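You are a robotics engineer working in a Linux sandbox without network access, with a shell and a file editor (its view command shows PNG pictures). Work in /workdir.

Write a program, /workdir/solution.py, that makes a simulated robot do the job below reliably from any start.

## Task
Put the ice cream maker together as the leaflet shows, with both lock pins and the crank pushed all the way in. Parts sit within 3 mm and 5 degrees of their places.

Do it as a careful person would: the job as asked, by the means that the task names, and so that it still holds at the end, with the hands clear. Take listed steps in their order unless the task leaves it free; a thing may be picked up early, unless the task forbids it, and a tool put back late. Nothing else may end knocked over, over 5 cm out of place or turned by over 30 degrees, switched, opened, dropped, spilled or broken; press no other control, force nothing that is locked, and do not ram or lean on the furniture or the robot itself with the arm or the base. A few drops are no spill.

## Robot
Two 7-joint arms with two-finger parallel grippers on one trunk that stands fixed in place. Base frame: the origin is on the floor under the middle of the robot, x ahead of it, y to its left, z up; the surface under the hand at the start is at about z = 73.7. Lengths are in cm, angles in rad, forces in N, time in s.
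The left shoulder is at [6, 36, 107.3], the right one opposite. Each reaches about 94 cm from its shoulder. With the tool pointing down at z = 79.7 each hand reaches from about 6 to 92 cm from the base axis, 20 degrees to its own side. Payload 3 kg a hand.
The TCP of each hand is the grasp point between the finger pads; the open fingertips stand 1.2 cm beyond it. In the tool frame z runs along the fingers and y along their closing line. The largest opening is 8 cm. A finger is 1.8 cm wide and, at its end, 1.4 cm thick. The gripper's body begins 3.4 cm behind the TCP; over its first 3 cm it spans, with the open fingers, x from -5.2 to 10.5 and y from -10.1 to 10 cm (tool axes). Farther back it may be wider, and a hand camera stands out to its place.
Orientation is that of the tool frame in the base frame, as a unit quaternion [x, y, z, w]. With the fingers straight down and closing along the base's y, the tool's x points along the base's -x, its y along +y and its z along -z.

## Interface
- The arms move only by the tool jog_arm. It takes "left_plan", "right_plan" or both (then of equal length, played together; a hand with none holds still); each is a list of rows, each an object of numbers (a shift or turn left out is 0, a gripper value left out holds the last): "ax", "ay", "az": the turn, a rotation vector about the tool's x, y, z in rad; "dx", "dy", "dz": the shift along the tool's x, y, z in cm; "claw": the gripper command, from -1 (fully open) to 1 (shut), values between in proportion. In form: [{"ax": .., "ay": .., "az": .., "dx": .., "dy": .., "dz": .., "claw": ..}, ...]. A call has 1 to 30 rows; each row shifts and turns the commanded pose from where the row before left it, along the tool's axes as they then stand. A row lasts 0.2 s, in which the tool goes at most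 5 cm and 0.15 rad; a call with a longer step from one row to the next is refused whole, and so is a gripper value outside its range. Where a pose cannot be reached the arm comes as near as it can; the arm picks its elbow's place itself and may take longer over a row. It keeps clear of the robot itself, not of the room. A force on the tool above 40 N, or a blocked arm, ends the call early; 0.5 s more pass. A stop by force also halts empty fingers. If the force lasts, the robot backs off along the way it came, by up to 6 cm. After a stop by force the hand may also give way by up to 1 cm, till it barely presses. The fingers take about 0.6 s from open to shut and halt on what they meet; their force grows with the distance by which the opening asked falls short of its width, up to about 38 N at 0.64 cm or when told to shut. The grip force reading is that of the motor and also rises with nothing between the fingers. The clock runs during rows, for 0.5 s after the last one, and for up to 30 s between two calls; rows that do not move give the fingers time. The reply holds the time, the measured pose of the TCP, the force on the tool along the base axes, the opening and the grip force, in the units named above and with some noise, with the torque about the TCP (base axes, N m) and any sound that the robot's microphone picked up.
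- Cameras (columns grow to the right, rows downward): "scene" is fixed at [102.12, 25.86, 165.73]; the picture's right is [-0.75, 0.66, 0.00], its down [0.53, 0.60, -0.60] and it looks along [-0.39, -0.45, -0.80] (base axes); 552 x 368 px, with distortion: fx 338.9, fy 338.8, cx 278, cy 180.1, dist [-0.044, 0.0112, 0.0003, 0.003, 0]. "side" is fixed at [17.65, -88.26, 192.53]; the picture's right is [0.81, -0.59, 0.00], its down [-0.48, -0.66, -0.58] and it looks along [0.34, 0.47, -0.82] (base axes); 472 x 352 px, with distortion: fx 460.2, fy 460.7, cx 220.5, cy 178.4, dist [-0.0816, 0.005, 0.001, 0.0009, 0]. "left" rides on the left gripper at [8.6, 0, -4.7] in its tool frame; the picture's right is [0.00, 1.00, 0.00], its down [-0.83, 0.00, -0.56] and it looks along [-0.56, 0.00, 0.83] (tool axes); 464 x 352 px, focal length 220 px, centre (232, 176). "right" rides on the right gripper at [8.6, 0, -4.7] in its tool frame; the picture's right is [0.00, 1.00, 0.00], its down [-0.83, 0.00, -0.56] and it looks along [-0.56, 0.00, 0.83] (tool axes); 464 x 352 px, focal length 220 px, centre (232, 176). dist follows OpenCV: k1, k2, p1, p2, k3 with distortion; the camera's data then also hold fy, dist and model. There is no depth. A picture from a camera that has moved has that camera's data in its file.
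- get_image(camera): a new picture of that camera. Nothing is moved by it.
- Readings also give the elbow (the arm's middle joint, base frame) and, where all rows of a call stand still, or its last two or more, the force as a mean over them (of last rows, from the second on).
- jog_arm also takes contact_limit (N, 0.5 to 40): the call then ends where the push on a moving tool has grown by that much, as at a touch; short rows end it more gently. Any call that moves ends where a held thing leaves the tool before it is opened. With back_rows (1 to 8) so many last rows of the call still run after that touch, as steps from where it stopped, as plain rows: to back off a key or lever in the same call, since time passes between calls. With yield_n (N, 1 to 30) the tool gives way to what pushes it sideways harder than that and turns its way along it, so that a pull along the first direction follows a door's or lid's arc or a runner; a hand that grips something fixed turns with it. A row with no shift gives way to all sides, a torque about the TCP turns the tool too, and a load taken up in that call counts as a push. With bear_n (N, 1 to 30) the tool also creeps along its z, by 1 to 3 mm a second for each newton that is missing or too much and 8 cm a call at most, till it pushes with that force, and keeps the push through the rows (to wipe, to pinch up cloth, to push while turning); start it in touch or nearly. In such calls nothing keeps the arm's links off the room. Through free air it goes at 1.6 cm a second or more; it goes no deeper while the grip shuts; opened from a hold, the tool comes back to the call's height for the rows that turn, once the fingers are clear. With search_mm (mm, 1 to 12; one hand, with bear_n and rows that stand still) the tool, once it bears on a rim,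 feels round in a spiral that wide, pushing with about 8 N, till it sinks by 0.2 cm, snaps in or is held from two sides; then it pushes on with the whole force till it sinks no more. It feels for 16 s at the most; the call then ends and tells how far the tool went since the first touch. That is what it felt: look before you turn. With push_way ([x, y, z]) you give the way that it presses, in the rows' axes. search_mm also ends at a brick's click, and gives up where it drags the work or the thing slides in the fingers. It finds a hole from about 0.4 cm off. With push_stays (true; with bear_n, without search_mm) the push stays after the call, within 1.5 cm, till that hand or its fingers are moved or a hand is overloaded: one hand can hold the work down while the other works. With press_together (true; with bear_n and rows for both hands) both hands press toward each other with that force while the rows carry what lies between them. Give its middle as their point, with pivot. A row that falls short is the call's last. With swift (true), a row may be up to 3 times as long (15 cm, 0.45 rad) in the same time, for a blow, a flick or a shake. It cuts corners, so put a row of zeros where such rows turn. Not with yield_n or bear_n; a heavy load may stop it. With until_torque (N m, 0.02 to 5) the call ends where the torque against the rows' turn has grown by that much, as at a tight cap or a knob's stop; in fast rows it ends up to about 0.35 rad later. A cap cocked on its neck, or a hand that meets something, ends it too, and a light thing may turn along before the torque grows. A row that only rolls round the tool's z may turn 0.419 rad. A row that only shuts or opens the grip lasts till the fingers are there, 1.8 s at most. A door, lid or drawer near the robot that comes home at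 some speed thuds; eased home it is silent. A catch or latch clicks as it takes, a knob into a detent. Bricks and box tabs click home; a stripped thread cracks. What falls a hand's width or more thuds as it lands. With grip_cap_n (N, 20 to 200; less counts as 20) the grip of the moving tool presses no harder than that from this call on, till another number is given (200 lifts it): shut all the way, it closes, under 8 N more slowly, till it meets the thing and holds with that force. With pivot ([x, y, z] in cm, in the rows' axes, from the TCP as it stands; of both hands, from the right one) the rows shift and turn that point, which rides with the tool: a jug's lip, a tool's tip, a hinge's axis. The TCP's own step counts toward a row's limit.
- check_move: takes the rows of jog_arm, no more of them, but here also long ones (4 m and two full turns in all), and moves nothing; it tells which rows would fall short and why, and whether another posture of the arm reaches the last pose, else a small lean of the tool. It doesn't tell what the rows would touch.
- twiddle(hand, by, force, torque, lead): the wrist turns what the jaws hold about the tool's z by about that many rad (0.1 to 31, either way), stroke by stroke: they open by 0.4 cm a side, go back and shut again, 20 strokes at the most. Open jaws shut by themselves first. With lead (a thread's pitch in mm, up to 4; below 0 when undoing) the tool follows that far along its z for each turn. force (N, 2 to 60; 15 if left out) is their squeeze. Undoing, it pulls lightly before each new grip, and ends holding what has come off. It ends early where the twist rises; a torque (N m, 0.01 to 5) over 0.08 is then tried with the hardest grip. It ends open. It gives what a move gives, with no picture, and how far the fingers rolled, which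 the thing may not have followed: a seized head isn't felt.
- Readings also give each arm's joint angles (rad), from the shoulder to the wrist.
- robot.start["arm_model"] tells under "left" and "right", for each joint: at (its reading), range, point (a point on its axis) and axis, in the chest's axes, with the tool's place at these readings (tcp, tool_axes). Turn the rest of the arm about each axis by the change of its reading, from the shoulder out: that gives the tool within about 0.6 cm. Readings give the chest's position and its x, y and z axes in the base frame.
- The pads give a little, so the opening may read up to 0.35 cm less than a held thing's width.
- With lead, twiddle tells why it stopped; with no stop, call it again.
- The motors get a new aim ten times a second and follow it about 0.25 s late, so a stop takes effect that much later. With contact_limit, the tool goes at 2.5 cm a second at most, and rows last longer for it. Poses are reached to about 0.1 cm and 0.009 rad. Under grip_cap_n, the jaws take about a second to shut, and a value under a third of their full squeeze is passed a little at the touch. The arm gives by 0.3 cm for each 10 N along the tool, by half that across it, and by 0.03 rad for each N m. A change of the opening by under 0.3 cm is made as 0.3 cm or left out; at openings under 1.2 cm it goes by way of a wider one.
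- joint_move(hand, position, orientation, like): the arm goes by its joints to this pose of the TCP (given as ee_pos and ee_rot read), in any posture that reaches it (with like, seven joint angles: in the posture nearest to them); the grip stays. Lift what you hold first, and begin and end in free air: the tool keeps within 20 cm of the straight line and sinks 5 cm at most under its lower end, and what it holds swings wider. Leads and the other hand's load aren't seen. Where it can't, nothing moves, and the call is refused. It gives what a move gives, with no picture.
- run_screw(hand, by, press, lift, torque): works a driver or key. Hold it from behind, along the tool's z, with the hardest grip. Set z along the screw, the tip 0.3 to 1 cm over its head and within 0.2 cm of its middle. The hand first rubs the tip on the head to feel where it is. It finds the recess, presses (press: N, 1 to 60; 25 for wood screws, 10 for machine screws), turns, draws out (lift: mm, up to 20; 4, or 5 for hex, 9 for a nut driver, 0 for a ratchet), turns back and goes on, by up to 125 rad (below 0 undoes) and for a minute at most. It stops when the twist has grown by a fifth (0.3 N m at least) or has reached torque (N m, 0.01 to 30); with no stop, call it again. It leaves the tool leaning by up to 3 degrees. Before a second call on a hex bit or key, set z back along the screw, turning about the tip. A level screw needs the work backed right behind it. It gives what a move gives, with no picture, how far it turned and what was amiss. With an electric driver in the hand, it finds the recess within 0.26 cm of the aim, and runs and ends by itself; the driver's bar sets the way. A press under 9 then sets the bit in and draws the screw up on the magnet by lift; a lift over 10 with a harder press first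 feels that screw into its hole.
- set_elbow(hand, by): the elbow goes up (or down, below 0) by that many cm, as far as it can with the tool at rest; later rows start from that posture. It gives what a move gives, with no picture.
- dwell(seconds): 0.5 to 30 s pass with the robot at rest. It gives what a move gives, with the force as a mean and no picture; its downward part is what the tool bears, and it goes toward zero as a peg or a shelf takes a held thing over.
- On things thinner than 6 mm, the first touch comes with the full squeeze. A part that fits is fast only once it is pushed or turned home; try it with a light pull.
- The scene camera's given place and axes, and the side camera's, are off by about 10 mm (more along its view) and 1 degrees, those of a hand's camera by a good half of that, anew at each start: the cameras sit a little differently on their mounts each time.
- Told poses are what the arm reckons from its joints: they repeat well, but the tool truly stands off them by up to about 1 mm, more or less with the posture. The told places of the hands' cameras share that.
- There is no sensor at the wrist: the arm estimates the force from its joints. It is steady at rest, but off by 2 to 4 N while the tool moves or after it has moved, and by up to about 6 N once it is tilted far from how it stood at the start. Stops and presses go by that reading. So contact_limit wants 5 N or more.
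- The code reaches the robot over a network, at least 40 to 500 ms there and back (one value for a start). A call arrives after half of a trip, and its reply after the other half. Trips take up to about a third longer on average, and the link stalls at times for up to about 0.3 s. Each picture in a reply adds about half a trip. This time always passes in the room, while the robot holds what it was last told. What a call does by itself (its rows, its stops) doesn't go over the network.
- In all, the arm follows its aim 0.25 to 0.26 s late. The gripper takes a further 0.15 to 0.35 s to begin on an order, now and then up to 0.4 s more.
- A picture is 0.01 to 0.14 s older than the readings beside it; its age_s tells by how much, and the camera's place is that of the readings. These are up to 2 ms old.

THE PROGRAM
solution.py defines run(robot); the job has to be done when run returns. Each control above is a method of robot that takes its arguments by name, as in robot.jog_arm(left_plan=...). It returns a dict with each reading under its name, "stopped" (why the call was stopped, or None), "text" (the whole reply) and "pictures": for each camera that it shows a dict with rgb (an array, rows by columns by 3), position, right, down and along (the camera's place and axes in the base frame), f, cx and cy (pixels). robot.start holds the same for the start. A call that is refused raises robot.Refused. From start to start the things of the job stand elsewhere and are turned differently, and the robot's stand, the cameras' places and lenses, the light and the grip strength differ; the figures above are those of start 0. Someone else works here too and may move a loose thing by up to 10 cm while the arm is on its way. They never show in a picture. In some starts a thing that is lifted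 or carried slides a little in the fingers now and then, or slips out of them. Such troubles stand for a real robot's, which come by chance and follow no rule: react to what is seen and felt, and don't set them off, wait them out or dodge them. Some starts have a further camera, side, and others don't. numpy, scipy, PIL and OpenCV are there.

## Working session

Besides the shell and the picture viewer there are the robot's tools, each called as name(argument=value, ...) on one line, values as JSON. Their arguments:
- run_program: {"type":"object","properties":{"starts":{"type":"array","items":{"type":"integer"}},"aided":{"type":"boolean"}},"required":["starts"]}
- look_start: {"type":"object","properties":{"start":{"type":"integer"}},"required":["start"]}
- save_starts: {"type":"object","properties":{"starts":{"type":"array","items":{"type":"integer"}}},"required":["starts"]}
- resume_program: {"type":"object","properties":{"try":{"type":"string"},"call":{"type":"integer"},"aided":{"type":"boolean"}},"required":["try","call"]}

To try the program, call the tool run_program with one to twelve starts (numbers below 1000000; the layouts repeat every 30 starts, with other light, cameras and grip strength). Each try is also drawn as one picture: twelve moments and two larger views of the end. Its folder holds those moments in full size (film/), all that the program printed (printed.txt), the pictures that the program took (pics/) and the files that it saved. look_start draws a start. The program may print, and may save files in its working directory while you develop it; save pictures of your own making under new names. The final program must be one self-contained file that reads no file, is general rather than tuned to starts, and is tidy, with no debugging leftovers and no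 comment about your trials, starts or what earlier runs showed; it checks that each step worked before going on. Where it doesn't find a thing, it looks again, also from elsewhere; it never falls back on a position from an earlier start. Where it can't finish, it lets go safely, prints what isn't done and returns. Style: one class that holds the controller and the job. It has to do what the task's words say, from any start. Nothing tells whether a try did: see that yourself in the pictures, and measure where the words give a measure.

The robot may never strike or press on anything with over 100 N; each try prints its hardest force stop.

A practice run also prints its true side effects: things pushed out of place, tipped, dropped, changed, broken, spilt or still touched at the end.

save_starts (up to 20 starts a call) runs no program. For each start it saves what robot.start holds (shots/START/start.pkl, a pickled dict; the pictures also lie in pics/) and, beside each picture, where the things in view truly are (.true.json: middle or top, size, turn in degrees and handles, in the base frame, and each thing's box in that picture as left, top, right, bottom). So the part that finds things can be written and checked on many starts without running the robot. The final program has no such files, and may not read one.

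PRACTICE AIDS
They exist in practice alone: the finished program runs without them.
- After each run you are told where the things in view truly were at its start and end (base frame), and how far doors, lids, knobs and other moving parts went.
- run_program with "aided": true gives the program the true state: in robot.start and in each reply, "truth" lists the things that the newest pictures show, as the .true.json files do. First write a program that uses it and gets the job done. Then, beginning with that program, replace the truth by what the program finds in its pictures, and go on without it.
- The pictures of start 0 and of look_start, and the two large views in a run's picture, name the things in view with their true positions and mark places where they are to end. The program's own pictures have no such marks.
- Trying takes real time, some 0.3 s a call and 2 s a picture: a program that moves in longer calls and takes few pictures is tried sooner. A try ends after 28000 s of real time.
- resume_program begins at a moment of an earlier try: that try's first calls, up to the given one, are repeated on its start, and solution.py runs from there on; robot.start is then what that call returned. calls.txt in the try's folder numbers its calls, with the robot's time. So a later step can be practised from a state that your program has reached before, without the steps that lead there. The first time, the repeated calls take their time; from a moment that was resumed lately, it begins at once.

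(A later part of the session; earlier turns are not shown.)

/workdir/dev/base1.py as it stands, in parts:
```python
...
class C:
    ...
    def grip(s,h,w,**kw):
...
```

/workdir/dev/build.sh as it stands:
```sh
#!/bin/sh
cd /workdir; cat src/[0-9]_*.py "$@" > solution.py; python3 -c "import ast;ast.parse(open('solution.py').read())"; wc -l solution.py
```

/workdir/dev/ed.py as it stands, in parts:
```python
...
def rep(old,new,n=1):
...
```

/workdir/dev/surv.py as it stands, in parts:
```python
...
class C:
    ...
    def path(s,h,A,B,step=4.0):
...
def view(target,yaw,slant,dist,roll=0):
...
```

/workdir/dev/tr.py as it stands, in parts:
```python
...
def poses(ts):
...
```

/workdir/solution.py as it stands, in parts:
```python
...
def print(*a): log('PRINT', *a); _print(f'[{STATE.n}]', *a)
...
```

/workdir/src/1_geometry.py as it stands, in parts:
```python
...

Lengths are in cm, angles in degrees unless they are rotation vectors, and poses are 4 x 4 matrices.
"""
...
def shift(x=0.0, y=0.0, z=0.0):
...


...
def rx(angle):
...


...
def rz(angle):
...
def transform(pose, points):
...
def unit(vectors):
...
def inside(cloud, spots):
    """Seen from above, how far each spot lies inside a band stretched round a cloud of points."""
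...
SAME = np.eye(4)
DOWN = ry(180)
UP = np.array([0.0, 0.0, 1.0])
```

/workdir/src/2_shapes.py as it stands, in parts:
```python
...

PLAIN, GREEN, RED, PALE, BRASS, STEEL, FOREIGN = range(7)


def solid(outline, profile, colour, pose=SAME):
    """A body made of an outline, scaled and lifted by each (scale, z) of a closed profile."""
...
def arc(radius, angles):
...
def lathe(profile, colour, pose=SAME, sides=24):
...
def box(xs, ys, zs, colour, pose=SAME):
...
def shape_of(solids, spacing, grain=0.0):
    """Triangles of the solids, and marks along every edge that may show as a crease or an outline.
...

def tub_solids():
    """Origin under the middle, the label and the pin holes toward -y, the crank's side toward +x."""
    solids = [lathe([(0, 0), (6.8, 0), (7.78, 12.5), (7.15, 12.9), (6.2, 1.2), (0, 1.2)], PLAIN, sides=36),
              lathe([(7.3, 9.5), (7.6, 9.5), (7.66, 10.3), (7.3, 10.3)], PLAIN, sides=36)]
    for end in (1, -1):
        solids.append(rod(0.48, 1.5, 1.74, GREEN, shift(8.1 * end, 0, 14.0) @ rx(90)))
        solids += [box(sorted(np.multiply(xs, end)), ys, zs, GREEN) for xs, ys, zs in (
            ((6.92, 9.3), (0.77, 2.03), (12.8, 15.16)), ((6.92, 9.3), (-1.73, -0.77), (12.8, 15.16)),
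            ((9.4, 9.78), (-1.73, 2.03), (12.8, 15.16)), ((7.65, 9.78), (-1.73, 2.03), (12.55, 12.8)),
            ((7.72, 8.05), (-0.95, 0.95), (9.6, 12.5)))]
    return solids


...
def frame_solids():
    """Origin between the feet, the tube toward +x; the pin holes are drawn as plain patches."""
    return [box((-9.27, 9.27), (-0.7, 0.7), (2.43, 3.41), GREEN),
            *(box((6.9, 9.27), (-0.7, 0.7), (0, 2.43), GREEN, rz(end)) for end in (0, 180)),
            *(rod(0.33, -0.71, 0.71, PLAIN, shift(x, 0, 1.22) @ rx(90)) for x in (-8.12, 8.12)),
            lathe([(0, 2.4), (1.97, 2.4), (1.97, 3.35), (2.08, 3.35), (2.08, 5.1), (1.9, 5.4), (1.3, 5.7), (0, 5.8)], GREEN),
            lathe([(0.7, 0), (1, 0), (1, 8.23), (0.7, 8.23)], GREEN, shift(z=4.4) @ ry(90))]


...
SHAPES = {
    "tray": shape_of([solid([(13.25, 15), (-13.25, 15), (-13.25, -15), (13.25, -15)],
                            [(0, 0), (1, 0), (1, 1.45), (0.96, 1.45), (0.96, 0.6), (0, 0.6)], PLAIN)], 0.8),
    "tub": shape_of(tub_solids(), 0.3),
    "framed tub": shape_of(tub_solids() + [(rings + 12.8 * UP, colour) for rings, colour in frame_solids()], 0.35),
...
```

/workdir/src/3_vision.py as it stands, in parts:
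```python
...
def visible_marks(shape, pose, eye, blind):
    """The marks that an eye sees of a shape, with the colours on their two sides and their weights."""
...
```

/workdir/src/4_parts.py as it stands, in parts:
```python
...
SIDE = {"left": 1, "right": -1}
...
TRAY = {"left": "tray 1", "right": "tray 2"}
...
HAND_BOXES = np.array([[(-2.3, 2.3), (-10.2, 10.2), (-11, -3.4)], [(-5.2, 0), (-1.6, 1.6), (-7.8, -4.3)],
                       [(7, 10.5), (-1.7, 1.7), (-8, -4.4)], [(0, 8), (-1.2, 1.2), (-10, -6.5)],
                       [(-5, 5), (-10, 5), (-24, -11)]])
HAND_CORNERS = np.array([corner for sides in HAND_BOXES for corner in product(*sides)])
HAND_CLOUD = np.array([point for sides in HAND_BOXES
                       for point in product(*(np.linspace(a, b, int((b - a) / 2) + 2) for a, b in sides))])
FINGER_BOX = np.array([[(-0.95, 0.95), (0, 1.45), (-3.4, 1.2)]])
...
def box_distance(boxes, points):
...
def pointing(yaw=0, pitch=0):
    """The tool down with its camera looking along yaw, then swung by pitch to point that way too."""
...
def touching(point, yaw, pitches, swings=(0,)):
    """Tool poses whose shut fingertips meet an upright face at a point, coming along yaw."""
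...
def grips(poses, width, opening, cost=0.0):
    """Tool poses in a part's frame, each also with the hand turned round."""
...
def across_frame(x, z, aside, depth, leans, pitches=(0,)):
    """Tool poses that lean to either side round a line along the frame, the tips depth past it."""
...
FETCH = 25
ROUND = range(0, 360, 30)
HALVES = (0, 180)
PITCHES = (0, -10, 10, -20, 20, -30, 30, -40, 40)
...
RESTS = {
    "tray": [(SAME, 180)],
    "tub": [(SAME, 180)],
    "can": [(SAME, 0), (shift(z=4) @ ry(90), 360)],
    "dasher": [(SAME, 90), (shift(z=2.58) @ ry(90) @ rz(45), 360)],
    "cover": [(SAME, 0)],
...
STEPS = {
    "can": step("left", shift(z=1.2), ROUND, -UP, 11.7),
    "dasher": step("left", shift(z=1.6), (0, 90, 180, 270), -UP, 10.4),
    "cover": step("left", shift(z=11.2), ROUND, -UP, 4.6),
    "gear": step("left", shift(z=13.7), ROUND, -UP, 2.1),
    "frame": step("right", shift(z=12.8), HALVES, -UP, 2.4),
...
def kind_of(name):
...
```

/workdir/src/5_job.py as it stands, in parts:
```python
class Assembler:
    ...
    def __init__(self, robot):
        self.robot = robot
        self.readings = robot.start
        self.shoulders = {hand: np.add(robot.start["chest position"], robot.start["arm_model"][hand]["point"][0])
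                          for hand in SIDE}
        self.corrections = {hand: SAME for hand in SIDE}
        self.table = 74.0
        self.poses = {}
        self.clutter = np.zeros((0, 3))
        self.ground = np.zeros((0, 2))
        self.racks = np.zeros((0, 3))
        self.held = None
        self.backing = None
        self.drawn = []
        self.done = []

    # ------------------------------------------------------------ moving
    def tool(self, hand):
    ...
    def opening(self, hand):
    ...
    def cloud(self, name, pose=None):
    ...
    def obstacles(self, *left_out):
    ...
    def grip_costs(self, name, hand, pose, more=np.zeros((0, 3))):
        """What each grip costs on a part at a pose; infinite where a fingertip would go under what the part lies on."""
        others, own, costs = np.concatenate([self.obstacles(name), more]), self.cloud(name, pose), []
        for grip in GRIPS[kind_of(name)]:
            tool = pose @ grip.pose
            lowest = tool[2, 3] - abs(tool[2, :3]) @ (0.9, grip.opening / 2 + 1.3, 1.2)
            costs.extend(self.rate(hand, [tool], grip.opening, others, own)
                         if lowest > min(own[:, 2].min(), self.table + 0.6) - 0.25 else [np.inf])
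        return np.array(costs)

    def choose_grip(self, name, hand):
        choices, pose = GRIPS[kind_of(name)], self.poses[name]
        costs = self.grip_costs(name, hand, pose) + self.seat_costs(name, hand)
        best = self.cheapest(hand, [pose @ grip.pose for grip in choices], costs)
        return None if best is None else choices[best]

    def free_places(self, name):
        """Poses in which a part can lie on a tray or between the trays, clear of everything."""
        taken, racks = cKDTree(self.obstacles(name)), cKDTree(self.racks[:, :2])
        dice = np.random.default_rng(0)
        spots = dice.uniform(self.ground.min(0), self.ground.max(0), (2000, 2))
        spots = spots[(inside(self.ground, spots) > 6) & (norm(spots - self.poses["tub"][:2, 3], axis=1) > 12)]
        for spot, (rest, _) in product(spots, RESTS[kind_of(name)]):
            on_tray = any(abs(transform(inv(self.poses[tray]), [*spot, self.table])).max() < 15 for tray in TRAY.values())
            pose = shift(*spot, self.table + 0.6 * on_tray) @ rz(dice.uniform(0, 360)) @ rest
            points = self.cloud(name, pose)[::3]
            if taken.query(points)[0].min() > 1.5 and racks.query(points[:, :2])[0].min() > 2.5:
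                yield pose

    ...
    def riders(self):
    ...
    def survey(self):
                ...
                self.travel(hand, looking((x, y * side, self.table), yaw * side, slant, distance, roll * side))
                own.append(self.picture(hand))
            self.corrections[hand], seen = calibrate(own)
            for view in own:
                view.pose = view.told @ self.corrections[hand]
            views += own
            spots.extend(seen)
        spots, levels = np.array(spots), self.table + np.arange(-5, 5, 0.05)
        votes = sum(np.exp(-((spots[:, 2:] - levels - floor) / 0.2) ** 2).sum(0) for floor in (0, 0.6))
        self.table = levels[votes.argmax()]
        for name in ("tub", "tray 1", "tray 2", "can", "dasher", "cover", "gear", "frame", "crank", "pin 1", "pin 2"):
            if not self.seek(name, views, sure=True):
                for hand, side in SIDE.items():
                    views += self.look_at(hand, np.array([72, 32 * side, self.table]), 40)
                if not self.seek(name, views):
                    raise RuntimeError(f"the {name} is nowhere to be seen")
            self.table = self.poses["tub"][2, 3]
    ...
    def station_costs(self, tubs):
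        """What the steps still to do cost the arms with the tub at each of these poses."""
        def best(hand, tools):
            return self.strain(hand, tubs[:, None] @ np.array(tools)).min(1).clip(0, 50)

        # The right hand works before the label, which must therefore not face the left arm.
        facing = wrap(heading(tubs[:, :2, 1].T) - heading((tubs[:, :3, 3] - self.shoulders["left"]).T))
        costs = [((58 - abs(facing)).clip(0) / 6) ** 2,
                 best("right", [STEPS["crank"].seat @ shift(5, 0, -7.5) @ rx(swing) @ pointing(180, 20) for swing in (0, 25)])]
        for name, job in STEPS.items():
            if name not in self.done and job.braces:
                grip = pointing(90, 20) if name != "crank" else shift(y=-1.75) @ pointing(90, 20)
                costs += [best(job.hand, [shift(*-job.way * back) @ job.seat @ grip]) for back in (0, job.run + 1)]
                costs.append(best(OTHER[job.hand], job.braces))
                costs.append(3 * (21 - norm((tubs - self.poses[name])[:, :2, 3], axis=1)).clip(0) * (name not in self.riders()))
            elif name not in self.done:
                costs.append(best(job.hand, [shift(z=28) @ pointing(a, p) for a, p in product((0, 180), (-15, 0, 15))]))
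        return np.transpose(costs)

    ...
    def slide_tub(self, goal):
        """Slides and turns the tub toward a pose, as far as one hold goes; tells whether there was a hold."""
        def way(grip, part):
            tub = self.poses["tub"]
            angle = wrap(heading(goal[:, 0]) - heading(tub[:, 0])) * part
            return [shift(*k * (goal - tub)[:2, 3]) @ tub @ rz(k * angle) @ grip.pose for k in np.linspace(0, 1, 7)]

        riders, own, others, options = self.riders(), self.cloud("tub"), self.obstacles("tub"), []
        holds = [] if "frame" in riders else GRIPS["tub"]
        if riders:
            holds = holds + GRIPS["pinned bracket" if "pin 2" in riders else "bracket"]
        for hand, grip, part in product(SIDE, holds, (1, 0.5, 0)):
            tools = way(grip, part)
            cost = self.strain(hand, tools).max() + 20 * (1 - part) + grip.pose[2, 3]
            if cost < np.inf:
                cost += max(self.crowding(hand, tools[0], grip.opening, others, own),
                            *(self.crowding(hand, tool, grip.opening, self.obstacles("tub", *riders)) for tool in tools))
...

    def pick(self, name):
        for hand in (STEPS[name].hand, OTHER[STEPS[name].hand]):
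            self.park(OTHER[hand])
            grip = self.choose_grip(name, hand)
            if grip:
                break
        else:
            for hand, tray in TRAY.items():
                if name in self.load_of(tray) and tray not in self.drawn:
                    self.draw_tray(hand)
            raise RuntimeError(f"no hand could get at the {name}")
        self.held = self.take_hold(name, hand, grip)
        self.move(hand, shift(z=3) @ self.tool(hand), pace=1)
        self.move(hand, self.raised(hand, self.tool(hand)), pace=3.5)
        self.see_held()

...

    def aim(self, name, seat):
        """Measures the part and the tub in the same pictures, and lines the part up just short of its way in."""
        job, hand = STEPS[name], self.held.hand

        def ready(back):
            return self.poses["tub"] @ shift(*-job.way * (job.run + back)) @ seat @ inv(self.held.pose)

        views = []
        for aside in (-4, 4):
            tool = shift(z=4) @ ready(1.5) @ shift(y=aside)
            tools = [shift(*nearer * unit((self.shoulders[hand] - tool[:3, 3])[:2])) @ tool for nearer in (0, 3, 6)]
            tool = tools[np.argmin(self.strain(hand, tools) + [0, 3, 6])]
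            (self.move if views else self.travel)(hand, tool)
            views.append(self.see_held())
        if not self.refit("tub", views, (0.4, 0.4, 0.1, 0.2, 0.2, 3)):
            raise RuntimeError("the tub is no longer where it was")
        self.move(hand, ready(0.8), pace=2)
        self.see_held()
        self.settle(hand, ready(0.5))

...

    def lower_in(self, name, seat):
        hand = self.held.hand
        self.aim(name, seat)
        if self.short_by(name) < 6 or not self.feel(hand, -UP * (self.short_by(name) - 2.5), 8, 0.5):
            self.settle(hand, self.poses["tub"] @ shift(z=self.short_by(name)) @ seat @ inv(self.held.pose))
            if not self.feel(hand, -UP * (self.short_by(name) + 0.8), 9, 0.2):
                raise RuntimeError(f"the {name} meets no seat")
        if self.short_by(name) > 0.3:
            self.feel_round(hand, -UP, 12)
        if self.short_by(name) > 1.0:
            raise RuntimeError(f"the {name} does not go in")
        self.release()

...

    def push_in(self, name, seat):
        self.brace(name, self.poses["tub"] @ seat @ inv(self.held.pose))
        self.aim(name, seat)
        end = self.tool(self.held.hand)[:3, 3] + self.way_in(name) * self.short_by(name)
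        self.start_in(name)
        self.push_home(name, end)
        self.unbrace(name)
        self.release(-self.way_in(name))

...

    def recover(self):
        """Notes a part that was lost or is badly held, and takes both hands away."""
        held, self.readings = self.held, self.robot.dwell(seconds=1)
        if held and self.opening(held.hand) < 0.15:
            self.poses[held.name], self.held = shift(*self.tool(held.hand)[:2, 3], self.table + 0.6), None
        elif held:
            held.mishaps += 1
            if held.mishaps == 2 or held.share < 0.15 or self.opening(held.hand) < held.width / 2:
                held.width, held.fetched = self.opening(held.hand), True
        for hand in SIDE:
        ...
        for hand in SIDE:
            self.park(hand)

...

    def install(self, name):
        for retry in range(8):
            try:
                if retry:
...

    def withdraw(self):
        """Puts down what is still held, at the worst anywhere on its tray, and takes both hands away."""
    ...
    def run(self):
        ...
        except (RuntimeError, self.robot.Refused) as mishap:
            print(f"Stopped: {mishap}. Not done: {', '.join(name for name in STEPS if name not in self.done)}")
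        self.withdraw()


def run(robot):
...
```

```bash
cd /workdir && sh dev/build.sh && awk 'length>120 {print FILENAME":"FNR": "length": "$0}' src/*.py; python3 -m pyflakes solution.py 2>&1 | head -3; python3 - <<'E'
import ast,re
s=open('/workdir/solution.py').read(); t=ast.parse(s)
names=[n.name for n in ast.walk(t) if isinstance(n,ast.FunctionDef)]+[x.id for n in t.body if isinstance(n,ast.Assign) for x in ast.walk(n.targets[0]) if isinstance(x,ast.Name)]+[a.asname or a.name for n in t.body if isinstance(n,(ast.Import,ast.ImportFrom)) for a in n.names]
print([n for n in names if len(re.findall(r'\b'+n+r'\b',s))<2])
print([n.name for n in ast.walk(t) if isinstance(n,ast.FunctionDef) and not ast.get_docstring(n) and n.end_lineno-n.lineno>2])
E
```

```text
1495 solution.py
src/2_shapes.py:95: 125:             lathe([(0, 2.4), (1.97, 2.4), (1.97, 3.35), (2.08, 3.35), (2.08, 5.1), (1.9, 5.4), (1.3, 5.7), (0, 5.8)], GREEN),
src/3_vision.py:104: 121:     points, tangents, sides, weights = visible_marks(shape, pose, view.pose[:3, 3], np.concatenate([view.blind, *blind]))
src/3_vision.py:192: 122:     points, tangents, sides, weights = visible_marks(shape, rest, rest[2, 3] * UP + [0.01, 0.02, 80], np.zeros((0, 3, 3)))
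src/3_vision.py:209: 122:             spots, normals = transform(rz(yaw), points[level]), transform(rz(yaw - 90), unit(tangents[level] * [1, 1, 0]))
src/3_vision.py:224: 122:     spots = np.array([[(x, y, z) for x, y in arc(6.8 + 0.078 * z, range(-114, -65, 4))] for z in (3.3, 8.8, 4.8, 6, 7.2)])
src/4_parts.py:72: 127:     "tray": grips([rz(a) @ shift(x, 13 if a % 180 else 14.7, 2) @ DOWN for a, x in product(ROUND[::3], (0, -6, 6))], 0.6, 2.6),
src/4_parts.py:78: 125:     + grips([rz(a) @ shift(0, 3.85, 10.4) @ pointing(0, p) for a, p in product(HALVES, (-62, -50, 50, 62))], 0.38, 2, FETCH),
src/4_parts.py:85: 129:     + grips(across_frame(3.6, 4.4, 0.1, 0.85, (25, 30, 35, 37, 38)) + across_frame(6, 4.4, 0.1, 0.85, (15, 30)), 2.2, 4.4, FETCH)
src/4_parts.py:89: 129:     + grips([shift(0, y, tip_drop(p) - 0.6) @ pointing(90, p) for y, p in product((-1.4, -0.8, -0.2), PITCHES)], 1.5, 2.4, FETCH)
src/4_parts.py:95: 133: SURE = {"tray": 0.36, "tub": 0.3, "can": 0.45, "dasher": 0.36, "cover": 0.45, "gear": 0.29, "frame": 0.34, "pin": 0.3, "crank": 0.36}
src/4_parts.py:96: 123: # How a thing may lie on a level top, as it should first, and by what turn about the upright it looks the same (0: by any).
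src/4_parts.py:104: 127:     "frame": [(SAME, 360), *((shift(z=z) @ rx(side * tilt), 360) for side in (1, -1) for z, tilt in ((0.66, 70), (2.08, 90)))],
src/4_parts.py:129: 123:                   touching((-9.85, 0, 14.5), 0, (25, 40), (-20, 0, 20)), touching((0.64, 0, 0), 180, (30,), (-20, 0, 20))),
src/5_job.py:171: 123:         room = min(box_distance(HAND_BOXES, transform(inv(tool), everything)) - 0.3, box_distance(FINGER_BOX, near) - 0.05,
src/5_job.py:239: 122:             on_tray = any(abs(transform(inv(self.poses[tray]), [*spot, self.table])).max() < 15 for tray in TRAY.values())
src/5_job.py:372: 129:         self.poses["tray 1"], self.poses["tray 2"] = sorted((self.poses["tray 1"], self.poses["tray 2"]), key=lambda p: -p[1, 3])
src/5_job.py:392: 126:                 fits = [fit(shape, pose, [shrunk(view, factor)], view.tool, spread) for pose, share in fits if share >= least]
src/5_job.py:419: 127:                  best("right", [STEPS["crank"].seat @ shift(5, 0, -7.5) @ rx(swing) @ pointing(180, 20) for swing in (0, 25)])]
src/5_job.py:425: 128:                 costs.append(3 * (21 - norm((tubs - self.poses[name])[:, :2, 3], axis=1)).clip(0) * (name not in self.riders()))
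src/5_job.py:436: 125:         free = (inside(self.ground, spots) > 5.5) & (low.query(spots)[0] > 8.5) & (way >= min(7.8, low.query(here)[0] - 0.1))
src/5_job.py:440: 125:         tubs = np.array([shift(*spot, self.table) @ rz(yaw) for spot in [here, *spots[free]] for yaw in range(-110, 31, 10)])
src/5_job.py:459: 121:                             *(self.crowding(hand, tool, grip.opening, self.obstacles("tub", *riders)) for tool in tools))
src/5_job.py:508: 124:         return SimpleNamespace(name=name, hand=hand, pose=inv(self.tool(hand)) @ self.poses[name], width=self.opening(hand),
src/5_job.py:587: 129:         takes = [self.grip_costs(name, taker, offer @ self.held.pose, transform(offer, HAND_CLOUD)) + onward for offer in offers]
src/5_job.py:755: 129:         costs = sum(self.rate(hand, [tools[k] for tools in strokes], 4, others, self.cloud("crank", cranks[k])) for k in (0, -1))
python3.13: No module named pyflakes
['__init__']
['shift', 'turn', 'rod', 'shrunk', 'rays', 'misses', 'solve', '__init__', 'tool', 'choose_grip', 'pick', 'lower_in', 'push_in', 'install', 'run', 'best_fit', 'way']
```

```bash
cd /workdir && cp -r src tmp/src_040 && cat > tmp/e.py <<'E'
import sys; sys.path.insert(0,'dev')
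from ed import *
rep('''Lengths are in cm, angles in degrees''','''The hand cameras are calibrated first, and every thing is found by fitting the edges of its model to their pictures.
The tub is slid to where both arms reach it. Then can, dasher, cover, gear and frame are lowered in, and both pins and
the crank are pushed to their stops while the other hand backs the tub. Each step is inspected, and repeated if need be.

Lengths are in cm, angles in degrees''')
rep('''            lathe([(0, 2.4), (1.97, 2.4), (1.97, 3.35), (2.08, 3.35), (2.08, 5.1), (1.9, 5.4), (1.3, 5.7), (0, 5.8)], GREEN),
''','''            lathe(dome, GREEN),
''')
rep('''    return [box((-9.27, 9.27)''','''    dome = [(0, 2.4), (1.97, 2.4), (1.97, 3.35), (2.08, 3.35), (2.08, 5.1), (1.9, 5.4), (1.3, 5.7), (0, 5.8)]
    return [box((-9.27, 9.27)''')
rep('''    points, tangents, sides, weights = visible_marks(shape, pose, view.pose[:3, 3], np.concatenate([view.blind, *blind]))
''','''    blind = np.concatenate([view.blind, *blind])
    points, tangents, sides, weights = visible_marks(shape, pose, view.pose[:3, 3], blind)
''')
rep('''    points, tangents, sides, weights = visible_marks(shape, rest, rest[2, 3] * UP + [0.01, 0.02, 80], np.zeros((0, 3, 3)))
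''','''    overhead = rest[2, 3] * UP + [0.01, 0.02, 80]
    points, tangents, sides, weights = visible_marks(shape, rest, overhead, np.zeros((0, 3, 3)))
''')
rep('''            spots, normals = transform(rz(yaw), points[level]), transform(rz(yaw - 90), unit(tangents[level] * [1, 1, 0]))
            for spot, normal, (before, after) in zip(spots, normals, sides[level]):
''','''            normals = transform(rz(yaw - 90), unit(tangents[level] * [1, 1, 0]))
            for spot, normal, (before, after) in zip(transform(rz(yaw), points[level]), normals, sides[level]):
''')
rep('''    spots = np.array([[(x, y, z) for x, y in arc(6.8 + 0.078 * z, range(-114, -65, 4))] for z in (3.3, 8.8, 4.8, 6, 7.2)])
''','''    wood, label = (3.3, 8.8), (4.8, 6, 7.2)
    spots = np.array([[(x, y, z) for x, y in arc(6.8 + 0.078 * z, range(-114, -65, 4))] for z in wood + label])
''')
rep('''    "tray": grips([rz(a) @ shift(x, 13 if a % 180 else 14.7, 2) @ DOWN for a, x in product(ROUND[::3], (0, -6, 6))], 0.6, 2.6),
''','''    "tray": grips([rz(a) @ shift(x, 13 if a % 180 else 14.7, 2) @ DOWN
                   for a, x in product(ROUND[::3], (0, -6, 6))], 0.6, 2.6),
''')
rep('''    + grips([rz(a) @ shift(0, 3.85, 10.4) @ pointing(0, p) for a, p in product(HALVES, (-62, -50, 50, 62))], 0.38, 2, FETCH),
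''','''    + grips([rz(a) @ shift(0, 3.85, 10.4) @ pointing(0, p)
             for a, p in product(HALVES, (-62, -50, 50, 62))], 0.38, 2, FETCH),
''')
rep('''(25, 30, 35, 37, 38)) + across_frame(6, 4.4, 0.1, 0.85, (15, 30)), 2.2, 4.4, FETCH)
''','''(25, 30, 35, 37, 38)), 2.2, 4.4, FETCH)
    + grips(across_frame(6, 4.4, 0.1, 0.85, (15, 30)), 2.2, 4.4, FETCH)
''')
rep('''@ pointing(90, p) for y, p in product((-1.4, -0.8, -0.2), PITCHES)]''','''@ pointing(90, p)
             for y, p in product((-1.4, -0.8, -0.2), PITCHES)]''')
rep('''"cover": 0.45, "gear": 0.29,''','''"cover": 0.45,
        "gear": 0.29,''')
rep('''# How a thing may lie on a level top, as it should first, and by what turn about the upright it looks the same (0: by any).''',
'''# How a thing may lie on a level top, the usual way first, each with the turn after which it looks the same (0: any).''')
rep('''    "frame": [(SAME, 360), *((shift(z=z) @ rx(side * tilt), 360) for side in (1, -1) for z, tilt in ((0.66, 70), (2.08, 90)))],
''','''    "frame": [(shift(z=z) @ rx(tilt), 360) for z, tilt in ((0, 0), (0.66, 70), (2.08, 90), (0.66, -70), (2.08, -90))],
''')
rep('''                  touching((-9.85, 0, 14.5), 0, (25, 40), (-20, 0, 20)), touching(''','''                  touching((-9.85, 0, 14.5), 0, (25, 40), (-20, 0, 20)),
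                  touching(''')
rep('''        room = min(box_distance(HAND_BOXES, transform(inv(tool), everything)) - 0.3, box_distance(FINGER_BOX, near) - 0.05,
                   transform(tool, HAND_CORNERS)[:, 2].min() - self.table - 0.9, forearm.min(initial=99) - 7)
''','''        room = min(box_distance(HAND_BOXES, transform(inv(tool), everything)) - 0.3,
                   box_distance(FINGER_BOX, near) - 0.05,
                   transform(tool, HAND_CORNERS)[:, 2].min() - self.table - 0.9,
                   forearm.min(initial=99) - 7)
''')
rep('''        for spot, (rest, _) in product(spots, RESTS[kind_of(name)]):
            on_tray = any(abs(transform(inv(self.poses[tray]), [*spot, self.table])).max() < 15 for tray in TRAY.values())
            pose = shift(*spot, self.table + 0.6 * on_tray) @ rz(dice.uniform(0, 360)) @ rest
''','''        on_tray = np.any([inside(self.cloud(tray), spots) > 0 for tray in TRAY.values()], axis=0)
        for spot, (rest, _) in product(np.c_[spots, self.table + TRAY_FLOOR * on_tray], RESTS[kind_of(name)]):
            pose = shift(*spot) @ rz(dice.uniform(0, 360)) @ rest
''')
rep('self.table + 0.6','self.table + TRAY_FLOOR',2)
rep('for floor in (0, 0.6))','for floor in (0, TRAY_FLOOR))')
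rep('(0.96, 1.45), (0.96, 0.6), (0, 0.6)], PLAIN)], 0.8),','(0.96, 1.45), (0.96, TRAY_FLOOR), (0, TRAY_FLOOR)], PLAIN)], 0.8),')
rep('''    "tray": shape_of([solid([(13.25, 15), (-13.25, 15), (-13.25, -15), (13.25, -15)],
                            [(0, 0), (1, 0), (1, 1.45), (0.96, 1.45), (0.96, TRAY_FLOOR), (0, TRAY_FLOOR)], PLAIN)], 0.8),
''','''    "tray": shape_of(tray_solids(), 0.8),
''')
rep('''def tub_solids():''','''def tray_solids():
    profile = [(0, 0), (1, 0), (1, 1.45), (0.96, 1.45), (0.96, TRAY_FLOOR), (0, TRAY_FLOOR)]
    return [solid([(13.25, 15), (-13.25, 15), (-13.25, -15), (13.25, -15)], profile, PLAIN)]


def tub_solids():''')
rep('''FOREIGN = range(7)
''','''FOREIGN = range(7)
TRAY_FLOOR = 0.6
''')
rep('''        self.poses["tray 1"], self.poses["tray 2"] = sorted((self.poses["tray 1"], self.poses["tray 2"]), key=lambda p: -p[1, 3])
''','''        if self.poses["tray 1"][1, 3] < self.poses["tray 2"][1, 3]:
            self.poses["tray 1"], self.poses["tray 2"] = self.poses["tray 2"], self.poses["tray 1"]
''')
rep('''view.tool, spread) for pose, share in fits if share >= least]''','''view.tool, spread)
                        for pose, share in fits if share >= least]''')
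rep('''        costs = [((58 - abs(facing)).clip(0) / 6) ** 2,
                 best("right", [STEPS["crank"].seat @ shift(5, 0, -7.5) @ rx(swing) @ pointing(180, 20) for swing in (0, 25)])]
''','''        handle = STEPS["crank"].seat @ shift(5, 0, -7.5)
        costs = [((58 - abs(facing)).clip(0) / 6) ** 2,
                 best("right", [handle @ rx(swing) @ pointing(180, 20) for swing in (0, 25)])]
''')
rep('''                costs.append(3 * (21 - norm((tubs - self.poses[name])[:, :2, 3], axis=1)).clip(0) * (name not in self.riders()))
''','''                if name not in self.riders():
                    costs.append(3 * (21 - norm((tubs - self.poses[name])[:, :2, 3], axis=1)).clip(0))
''')
rep('''        free = (inside(self.ground, spots) > 5.5) & (low.query(spots)[0] > 8.5) & (way >= min(7.8, low.query(here)[0] - 0.1))
''','''        free = (inside(self.ground, spots) > 5.5) & (low.query(spots)[0] > 8.5)
        free &= way >= min(7.8, low.query(here)[0] - 0.1)
''')
rep('''rz(yaw) for spot in [here, *spots[free]] for yaw in range(-110, 31, 10)])''','''rz(yaw)
                         for spot, yaw in product([here, *spots[free]], range(-110, 31, 10))])''')
rep('''        riders, own, others, options = self.riders(), self.cloud("tub"), self.obstacles("tub"), []
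''','''        riders, options = self.riders(), []
        own, others, bystanders = self.cloud("tub"), self.obstacles("tub"), self.obstacles("tub", *riders)
''')
rep('self.obstacles("tub", *riders)) for tool in tools))','bystanders) for tool in tools))')
rep('''        return SimpleNamespace(name=name, hand=hand, pose=inv(self.tool(hand)) @ self.poses[name], width=self.opening(hand),
                               gap=grip.width, share=0.6, mishaps=0, fetched=grip.cost >= FETCH or excess > 0.35)
''','''        return SimpleNamespace(name=name, hand=hand, pose=inv(self.tool(hand)) @ self.poses[name], share=0.6,
                               width=self.opening(hand), gap=grip.width, mishaps=0,
                               fetched=grip.cost >= FETCH or excess > 0.35)
''')
rep('''transform(offer, HAND_CLOUD)) + onward for offer in offers]''','''transform(offer, HAND_CLOUD)) + onward
                 for offer in offers]''')
rep('''self.cloud("crank", cranks[k])) for k in (0, -1))''','''self.cloud("crank", cranks[k]))
                    for k in (0, -1))''')
rep('''    def pick(self, name):
''','''    def pick(self, name):
        """Lifts a part, if need be with the other hand; where neither reaches it, its tray is drawn nearer."""
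''')
rep('''    def lower_in(self, name, seat):
''','''    def lower_in(self, name, seat):
        """Lowers the held part till it rests on its seat, and lets go."""
''')
rep('''    def push_in(self, name, seat):
''','''    def push_in(self, name, seat):
        """Pushes the held part to its stop against the other hand, and lets go."""
''')
rep('''    def install(self, name):
''','''    def install(self, name):
        """Works on a step till the cameras show it done."""
''')
rep('''    def choose_grip(self, name, hand):
''','''    def choose_grip(self, name, hand):
        """The grip that serves best both where the part lies and at its seat, or None."""
''')
rep('''    def aim(self, name, seat):
''','''    # ------------------------------------------------------------ fitting parts

    def aim(self, name, seat):
''')
rep('''    def recover(self):
''','''    # ------------------------------------------------------------ the job

    def recover(self):
''')
rep('''        self.corrections = {hand: SAME for hand in SIDE}
        self.table = 74.0
        self.poses = {}
        self.clutter = np.zeros((0, 3))
        self.ground = np.zeros((0, 2))
        self.racks = np.zeros((0, 3))
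        self.held = None
        self.backing = None
        self.drawn = []
        self.done = []
''','''        self.corrections = dict.fromkeys(SIDE, SAME)  # each hand camera's true pose against its told one
        self.table = 74.0                             # the height of the top, roughly until it is measured
        self.poses = {}                               # where each thing was last seen or put
        self.clutter = np.zeros((0, 3))               # points of things without a model, such as the leaflet
        self.ground = np.zeros((0, 2))                # spots that are sure to lie on the table
        self.racks = np.zeros((0, 3))                 # where the trays have rests for parts
        self.held = None                              # the part in a hand, with its pose in the tool frame
        self.backing = None                           # the pose of the hand that backs the tub
        self.drawn = []                               # trays that were drawn nearer, which may be done once
        self.done = []
''')
rep('''        self.shoulders = {hand: np.add(robot.start["chest position"], robot.start["arm_model"][hand]["point"][0])''','''        self.shoulders = {hand: np.add(robot.start["chest position"], robot.start["arm_model"][hand]["point"][0])''')
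rep('''if name not in self.done)}")
        self.withdraw()
''','''if name not in self.done)}")
        finally:
            self.withdraw()
''')
E
python3 tmp/e.py && sh dev/build.sh dev/hooks.py && awk 'length>120 {print FILENAME":"FNR": "length": "$0}' src/*.py; cd dev && python3 plan.py 11
```

```text
1620 solution.py
11 [77.6 18.4]->[62.6 13.9] -40 max 1.8@1 | can:0/0/1 das:0/0/0 cov:10/0/1 gea:0/0/0 fra:30/4/19 pin:10/0/3 pin:10/0/3 cra:10/0/2 12s
```

run_program(starts=[309,310,311,312,313,314,315,320], aided=true)

```text
start 309: the program ran to its end; ended at 1031 s after 471 calls; force stops 0; side effects: none; picture: runs/041_start309/film.png
truly, at the start (base frame, cm): ice cream tub middle [78.0, 4.8, 82.5], turned 100.0 degrees; cream can middle [69.8, 37.3, 80.9], turned 108.0 degrees; dasher middle [71.6, 26.7, 82.6], turned -85.0 degrees; can cover middle [83.4, 42.6, 76.8], turned -9.0 degrees; drive gear middle [86.0, 28.1, 76.1], turned -85.0 degrees; gear frame middle [84.8, -25.0, 78.4], turned -75.0 degrees; lock pin middle [65.9, -21.2, 76.3], turned -75.0 degrees; lock pin middle [67.5, -27.0, 76.3], turned -75.0 degrees; hand crank middle [73.4, -30.4, 76.5], turned -75.0 degrees; can tray middle [78.4, 33.9, 76.4], turned -85.0 degrees
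truly, at the end (base frame, cm): ice cream tub middle [65.5, 2.0, 82.5], turned -61.0 degrees; cream can middle [65.4, 2.0, 81.5], turned 81.0 degrees; dasher middle [65.4, 2.0, 83.6], turned -151.0 degrees; can cover middle [65.5, 1.9, 87.4], turned -101.0 degrees; drive gear middle [65.5, 1.9, 89.2], turned 154.0 degrees; gear frame middle [65.5, 2.1, 90.6], turned -61.0 degrees; lock pin middle [68.6, -5.5, 88.9], turned -62.0 degrees; lock pin middle [60.7, 8.7, 88.9], turned -60.0 degrees; hand crank middle [70.0, -6.2, 88.2], turned -61.0 degrees
[119] dasher: the dasher slipped out of the fingers
END can [-0. -0.1 -1. ] 0; das [-0. -0.1 1.1] 0; cov [0.1 -0.  4.9] 0; gea [0.1 -0.  6.7] 0; fra [-0.1 0.  8.1] 0; pin [8.1 -0.9 6.4] 16; pin [-8.2 -0.9 6.4] 3; cra [9.4 -0.  5.7] 89
cpu 125 pics 122 done 8 MB 394

start 310: the program ran to its end; ended at 768 s after 391 calls; force stops 0; side effects: none; picture: runs/041_start310/film.png
truly, at the start (base frame, cm): ice cream tub middle [79.3, 14.1, 82.2], turned 26.0 degrees; cream can middle [66.7, 47.6, 80.6], turned 8.0 degrees; dasher middle [67.7, 37.6, 82.3], turned -84.0 degrees; can cover middle [81.3, 48.9, 76.5], turned 142.0 degrees; drive gear middle [82.1, 39.2, 75.8], turned -84.0 degrees; gear frame middle [83.6, -18.9, 78.1], turned 108.0 degrees; lock pin middle [63.6, -12.9, 76.0], turned -78.0 degrees; lock pin middle [64.8, -18.8, 76.0], turned -78.0 degrees; hand crank middle [70.5, -22.5, 76.2], turned -78.0 degrees; gear tray middle [73.8, -19.5, 75.4], turned -78.0 degrees
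truly, at the end (base frame, cm): ice cream tub middle [62.8, 8.1, 82.2], turned -34.0 degrees; cream can middle [62.9, 8.2, 81.2], turned 31.0 degrees; dasher middle [62.9, 8.1, 83.3], turned -124.0 degrees; can cover middle [62.9, 8.2, 87.1], turned 50.0 degrees; drive gear middle [62.9, 8.0, 88.9], turned -119.0 degrees; gear frame middle [69.4, -7.6, 77.8], turned -32.0 degrees; lock pin middle [63.6, -12.9, 76.0], turned -78.0 degrees; lock pin middle [64.8, -18.8, 76.0], turned -78.0 degrees; hand crank middle [70.5, -22.5, 76.2], turned -78.0 degrees
[39] can: the tub is no longer where it was
[318] frame: the frame does not go in
[342] frame: the frame does not go in
[345] frame: the right arm did not get where it should
[348] frame: the right arm did not get where it should
[351] frame: the right arm did not get where it should
[362] frame: the right arm did not get where it should
[380] frame: the right arm did not get where it should
[383] frame: the right arm did not get where it should
[383] Stopped: the frame could not be fitted. Not done: frame, pin 1, pin 2, crank
[386] withdrawing: the right arm did not get where it should
END can [0.  0.1 -1. ] 0; das [0.1 0.1 1.1] 1; cov [0. 0.1 4.9] 0; gea [0.1 -0.  6.7] 0; fra [14.3 -9.3 -4.4] 2; pin [12.4 -17.  -6.2] 0; pin [16.7 -21.2 -6.2] 0; cra [23.5 -21.1 -6. ] 0
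cpu 89 pics 106 done 4 MB 395

start 311: the program ran to its end; ended at 1167 s after 524 calls; force stops 0; side effects: none; picture: runs/041_start311/film.png
truly, at the start (base frame, cm): ice cream tub middle [77.6, 18.4, 82.2], turned -144.0 degrees; cream can middle [59.2, 53.8, 80.6], turned -8.0 degrees; dasher middle [63.6, 40.7, 82.3], turned -79.0 degrees; can cover middle [76.8, 56.8, 76.5], turned 83.0 degrees; drive gear middle [77.9, 43.4, 75.8], turned -79.0 degrees; gear frame middle [90.1, -16.6, 77.9], turned 163.0 degrees; lock pin middle [65.7, -6.5, 76.0], turned -71.0 degrees; lock pin middle [67.6, -12.2, 76.0], turned -71.0 degrees; hand crank middle [73.8, -15.1, 76.2], turned -71.0 degrees; can tray middle [69.8, 48.4, 76.1], turned -79.0 degrees; gear tray middle [76.7, -11.7, 75.4], turned -71.0 degrees
truly, at the end (base frame, cm): ice cream tub middle [63.4, 13.6, 82.2], turned -53.0 degrees; cream can middle [63.4, 13.7, 81.2], turned -4.0 degrees; dasher middle [63.4, 13.6, 83.3], turned -144.0 degrees; can cover middle [63.4, 13.7, 87.1], turned 58.0 degrees; drive gear middle [63.5, 13.5, 88.9], turned -73.0 degrees; gear frame middle [63.5, 13.6, 90.3], turned -53.0 degrees; lock pin middle [67.6, 6.6, 88.6], turned -53.0 degrees; lock pin middle [57.8, 19.5, 88.6], turned -52.0 degrees; hand crank middle [69.3, 6.1, 87.9], turned -53.0 degrees
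[64] can: the can is no longer where it was
[303] frame: there is no place to put the frame down
[325] frame: the right arm did not get where it should
[328] frame: the right arm did not get where it should
END can [-0.1 0.1 -1. ] 0; das [-0. -0.  1.1] 0; cov [-0.1 0.1 4.9] 0; gea [0.1 0. 6.7] 0; fra [0.1 0.1 8.1] 0; pin [8.1 -0.9 6.4] 20; pin [-8.1 -0.9 6.4] 14; cra [9.5 0.2 5.7] 91
cpu 135 pics 136 done 8 MB 393

start 312: the program ran to its end; ended at 722 s after 397 calls; force stops 0; side effects: none; picture: runs/041_start312/film.png
truly, at the start (base frame, cm): ice cream tub middle [78.7, 9.9, 81.8], turned -104.0 degrees; cream can middle [61.0, 43.7, 80.2], turned 8.0 degrees; dasher middle [68.9, 31.7, 81.9], turned -68.0 degrees; can cover middle [75.0, 48.8, 76.0], turned -49.0 degrees; drive gear middle [82.4, 37.0, 75.4], turned -68.0 degrees; gear frame middle [85.9, -22.8, 77.7], turned -89.0 degrees; lock pin middle [68.5, -14.6, 75.6], turned -89.0 degrees; lock pin middle [68.6, -20.6, 75.6], turned -89.0 degrees; hand crank middle [73.6, -25.3, 75.8], turned -89.0 degrees; can tray middle [73.5, 40.5, 75.6], turned -68.0 degrees; gear tray middle [77.4, -23.0, 74.9], turned -89.0 degrees
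truly, at the end (base frame, cm): ice cream tub middle [64.2, 6.9, 81.8], turned -40.0 degrees; cream can middle [64.2, 6.9, 80.8], turned -2.0 degrees; dasher middle [64.2, 6.9, 82.9], turned -131.0 degrees; can cover middle [64.2, 6.9, 86.6], turned -59.0 degrees; drive gear middle [64.2, 6.9, 88.5], turned -107.0 degrees; gear frame middle [64.1, 7.0, 89.9], turned -40.0 degrees; lock pin middle [69.7, 1.0, 88.1], turned -41.0 degrees; lock pin middle [57.4, 11.5, 88.1], turned -40.0 degrees; hand crank middle [71.3, 0.9, 87.4], turned -40.0 degrees
END can [0. 0. -1.] 0; das [0. 0. 1.1] 0; cov [0. 0. 4.8] 0; gea [0. 0. 6.7] 0; fra [-0.1 0.  8.1] 0; pin [8. -1.  6.3] 26; pin [-8.2 -0.8 6.3] 0; cra [9.3 -0.  5.6] 90
cpu 106 pics 106 done 8 MB 395

start 313: the program ran to its end; ended at 893 s after 440 calls; force stops 0; side effects: none; picture: runs/041_start313/film.png
truly, at the start (base frame, cm): ice cream tub middle [79.6, -0.4, 81.9], turned -129.0 degrees; cream can middle [68.4, 38.3, 80.3], turned 117.0 degrees; dasher middle [70.2, 26.5, 82.0], turned -95.0 degrees; can cover middle [82.2, 36.9, 76.2], turned 117.0 degrees; drive gear middle [84.6, 25.2, 75.5], turned -95.0 degrees; gear frame middle [85.3, -40.9, 77.6], turned -84.0 degrees; lock pin middle [66.9, -23.3, 75.7], turned -89.0 degrees; lock pin middle [67.1, -29.2, 75.7], turned -89.0 degrees; hand crank middle [72.0, -34.0, 75.9], turned -89.0 degrees; gear tray middle [75.8, -31.6, 75.1], turned -89.0 degrees
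truly, at the end (base frame, cm): ice cream tub middle [67.2, -1.2, 81.9], turned -39.0 degrees; cream can middle [67.3, -1.2, 80.9], turned 138.0 degrees; dasher middle [67.3, -1.1, 83.0], turned -130.0 degrees; can cover middle [67.3, -1.2, 86.8], turned 47.0 degrees; drive gear middle [67.2, -1.2, 88.6], turned -165.0 degrees; gear frame middle [67.2, -1.1, 90.0], turned -39.0 degrees; lock pin middle [60.4, 3.3, 88.3], turned -39.0 degrees; lock pin middle [72.9, -6.9, 88.3], turned -40.0 degrees; hand crank middle [74.5, -7.1, 87.6], turned -38.0 degrees
[148] cover: the cover is no longer where it was
END can [0.1 0.1 -1. ] 0; das [0. 0.1 1.1] 1; cov [0.1 0.1 4.9] 0; gea [0. 0. 6.7] 0; fra [-0.1 0.1 8.1] 0; pin [-8.1 -0.8 6.4] 18; pin [8. -0.8 6.4] 12; cra [9.4 0. 5.7] 88
cpu 115 pics 120 done 8 MB 392

start 314: the program ran to its end; ended at 923 s after 408 calls; force stops 0; side effects: none; picture: runs/041_start314/film.png
truly, at the start (base frame, cm): ice cream tub middle [82.9, 0.3, 81.8], turned -121.0 degrees; cream can middle [72.1, 37.1, 80.2], turned -83.0 degrees; dasher middle [69.4, 23.6, 81.9], turned -96.0 degrees; can cover middle [85.1, 34.0, 76.0], turned -96.0 degrees; drive gear middle [83.9, 22.1, 75.4], turned -96.0 degrees; gear frame middle [78.0, -34.9, 77.7], turned -77.0 degrees; lock pin middle [62.8, -25.9, 75.6], turned -91.0 degrees; lock pin middle [62.8, -31.9, 75.6], turned -91.0 degrees; hand crank middle [67.6, -36.7, 75.8], turned -91.0 degrees; gear tray middle [71.4, -34.5, 74.9], turned -91.0 degrees
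truly, at the end (base frame, cm): ice cream tub middle [65.8, 3.0, 81.8], turned -42.0 degrees; cream can middle [65.8, 3.0, 80.8], turned -63.0 degrees; dasher middle [65.8, 3.0, 82.9], turned -132.0 degrees; can cover middle [65.8, 3.0, 86.6], turned 161.0 degrees; drive gear middle [65.8, 3.0, 88.5], turned -146.0 degrees; gear frame middle [65.8, 3.0, 89.9], turned -42.0 degrees; lock pin middle [71.2, -3.1, 88.2], turned -42.0 degrees; lock pin middle [59.2, 7.7, 88.2], turned -42.0 degrees; hand crank middle [72.8, -3.4, 87.5], turned -41.0 degrees
END can [-0. 0. -1.] 0; das [-0.  0.  1.1] 0; cov [-0.  0.  4.8] 0; gea [-0.  0.  6.7] 0; fra [-0.  0.  8.1] 0; pin [8.1 -0.9 6.4] 20; pin [-8. -0.9 6.4] 13; cra [9.5 -0.1 5.7] 89
cpu 109 pics 106 done 8 MB 398

start 315: the program ran to its end; ended at 804 s after 429 calls; force stops 0; side effects: none; picture: runs/041_start315/film.png
truly, at the start (base frame, cm): ice cream tub middle [80.6, 0.2, 82.2], turned 80.0 degrees; cream can middle [66.4, 35.1, 80.6], turned 5.0 degrees; dasher middle [64.6, 25.9, 82.3], turned -86.0 degrees; can cover middle [80.9, 38.0, 76.4], turned -54.0 degrees; drive gear middle [79.1, 27.0, 75.8], turned -86.0 degrees; gear frame middle [85.4, -33.8, 78.1], turned -87.0 degrees; lock pin middle [71.6, -19.1, 76.0], turned -101.0 degrees; lock pin middle [70.4, -25.0, 76.0], turned -101.0 degrees; hand crank middle [74.2, -30.6, 76.2], turned -101.0 degrees; can tray middle [71.7, 33.0, 76.0], turned -86.0 degrees; gear tray middle [78.5, -29.1, 75.3], turned -101.0 degrees
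truly, at the end (base frame, cm): ice cream tub middle [64.2, 5.2, 82.2], turned -60.0 degrees; cream can middle [64.3, 5.2, 81.2], turned 37.0 degrees; dasher middle [64.2, 5.2, 83.3], turned -150.0 degrees; can cover middle [64.3, 5.2, 87.0], turned -171.0 degrees; drive gear middle [64.2, 5.2, 88.9], turned -146.0 degrees; gear frame middle [64.2, 5.2, 90.3], turned -60.0 degrees; lock pin middle [59.3, 11.8, 88.5], turned -60.0 degrees; lock pin middle [67.4, -2.3, 88.5], turned -61.0 degrees; hand crank middle [68.9, -3.0, 87.9], turned -60.0 degrees
END can [0.  0.1 -1. ] 0; das [0. 0. 1.1] 0; cov [0. 0.1 4.8] 0; gea [0. 0. 6.7] 0; fra [0. 0. 8.1] 0; pin [-8.2 -0.9 6.3] 10; pin [8.1 -1.  6.3] 21; cra [9.5 -0.  5.7] 90
cpu 112 pics 116 done 8 MB 399

start 320: the program ran to its end; ended at 769 s after 384 calls; force stops 0; side effects: none; picture: runs/041_start320/film.png
truly, at the start (base frame, cm): ice cream tub middle [83.5, 16.2, 81.7], turned 123.0 degrees; cream can middle [60.7, 46.8, 80.1], turned 68.0 degrees; dasher middle [70.5, 37.4, 81.8], turned -55.0 degrees; can cover middle [71.8, 56.0, 76.0], turned -137.0 degrees; drive gear middle [82.4, 45.7, 75.3], turned -55.0 degrees; gear frame middle [93.5, -16.3, 77.4], turned -81.0 degrees; lock pin middle [71.7, -7.7, 75.5], turned -71.0 degrees; lock pin middle [73.6, -13.4, 75.5], turned -71.0 degrees; hand crank middle [79.8, -16.3, 75.7], turned -71.0 degrees
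truly, at the end (base frame, cm): ice cream tub middle [65.6, 13.6, 81.7], turned -41.0 degrees; cream can middle [65.6, 13.6, 80.7], turned 57.0 degrees; dasher middle [65.5, 13.6, 82.8], turned -132.0 degrees; can cover middle [65.5, 13.6, 86.6], turned 145.0 degrees; drive gear middle [65.6, 13.7, 88.4], turned -96.0 degrees; gear frame middle [82.4, -3.1, 77.4], turned -51.0 degrees; lock pin middle [71.7, -7.7, 75.5], turned -71.0 degrees; lock pin middle [73.6, -13.4, 75.5], turned -71.0 degrees; hand crank middle [82.7, -17.0, 75.6], turned -69.0 degrees
[145] cover: the cover slipped out of the fingers
[269] frame: the frame is no longer where it was
[287] frame: the frame is no longer where it was
[305] frame: the frame is no longer where it was
[323] frame: the frame is no longer where it was
[342] frame: the frame is no longer where it was
[360] frame: the frame is no longer where it was
[378] frame: the frame is no longer where it was
[378] Stopped: the frame could not be fitted. Not done: frame, pin 1, pin 2, crank
END can [-0. 0. -1.] 0; das [-0.1 -0.1 1.1] 0; cov [-0.1 -0.1 4.9] 0; gea [-0.1 0.1 6.7] 0; fra [23.6 -1.6 -4.3] 2; pin [18.6 -12.1 -6.2] 0; pin [23.8 -15.1 -6.2] 0; cra [33. -11.9 -6.1] 2
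cpu 72 pics 117 done 4 MB 395
```

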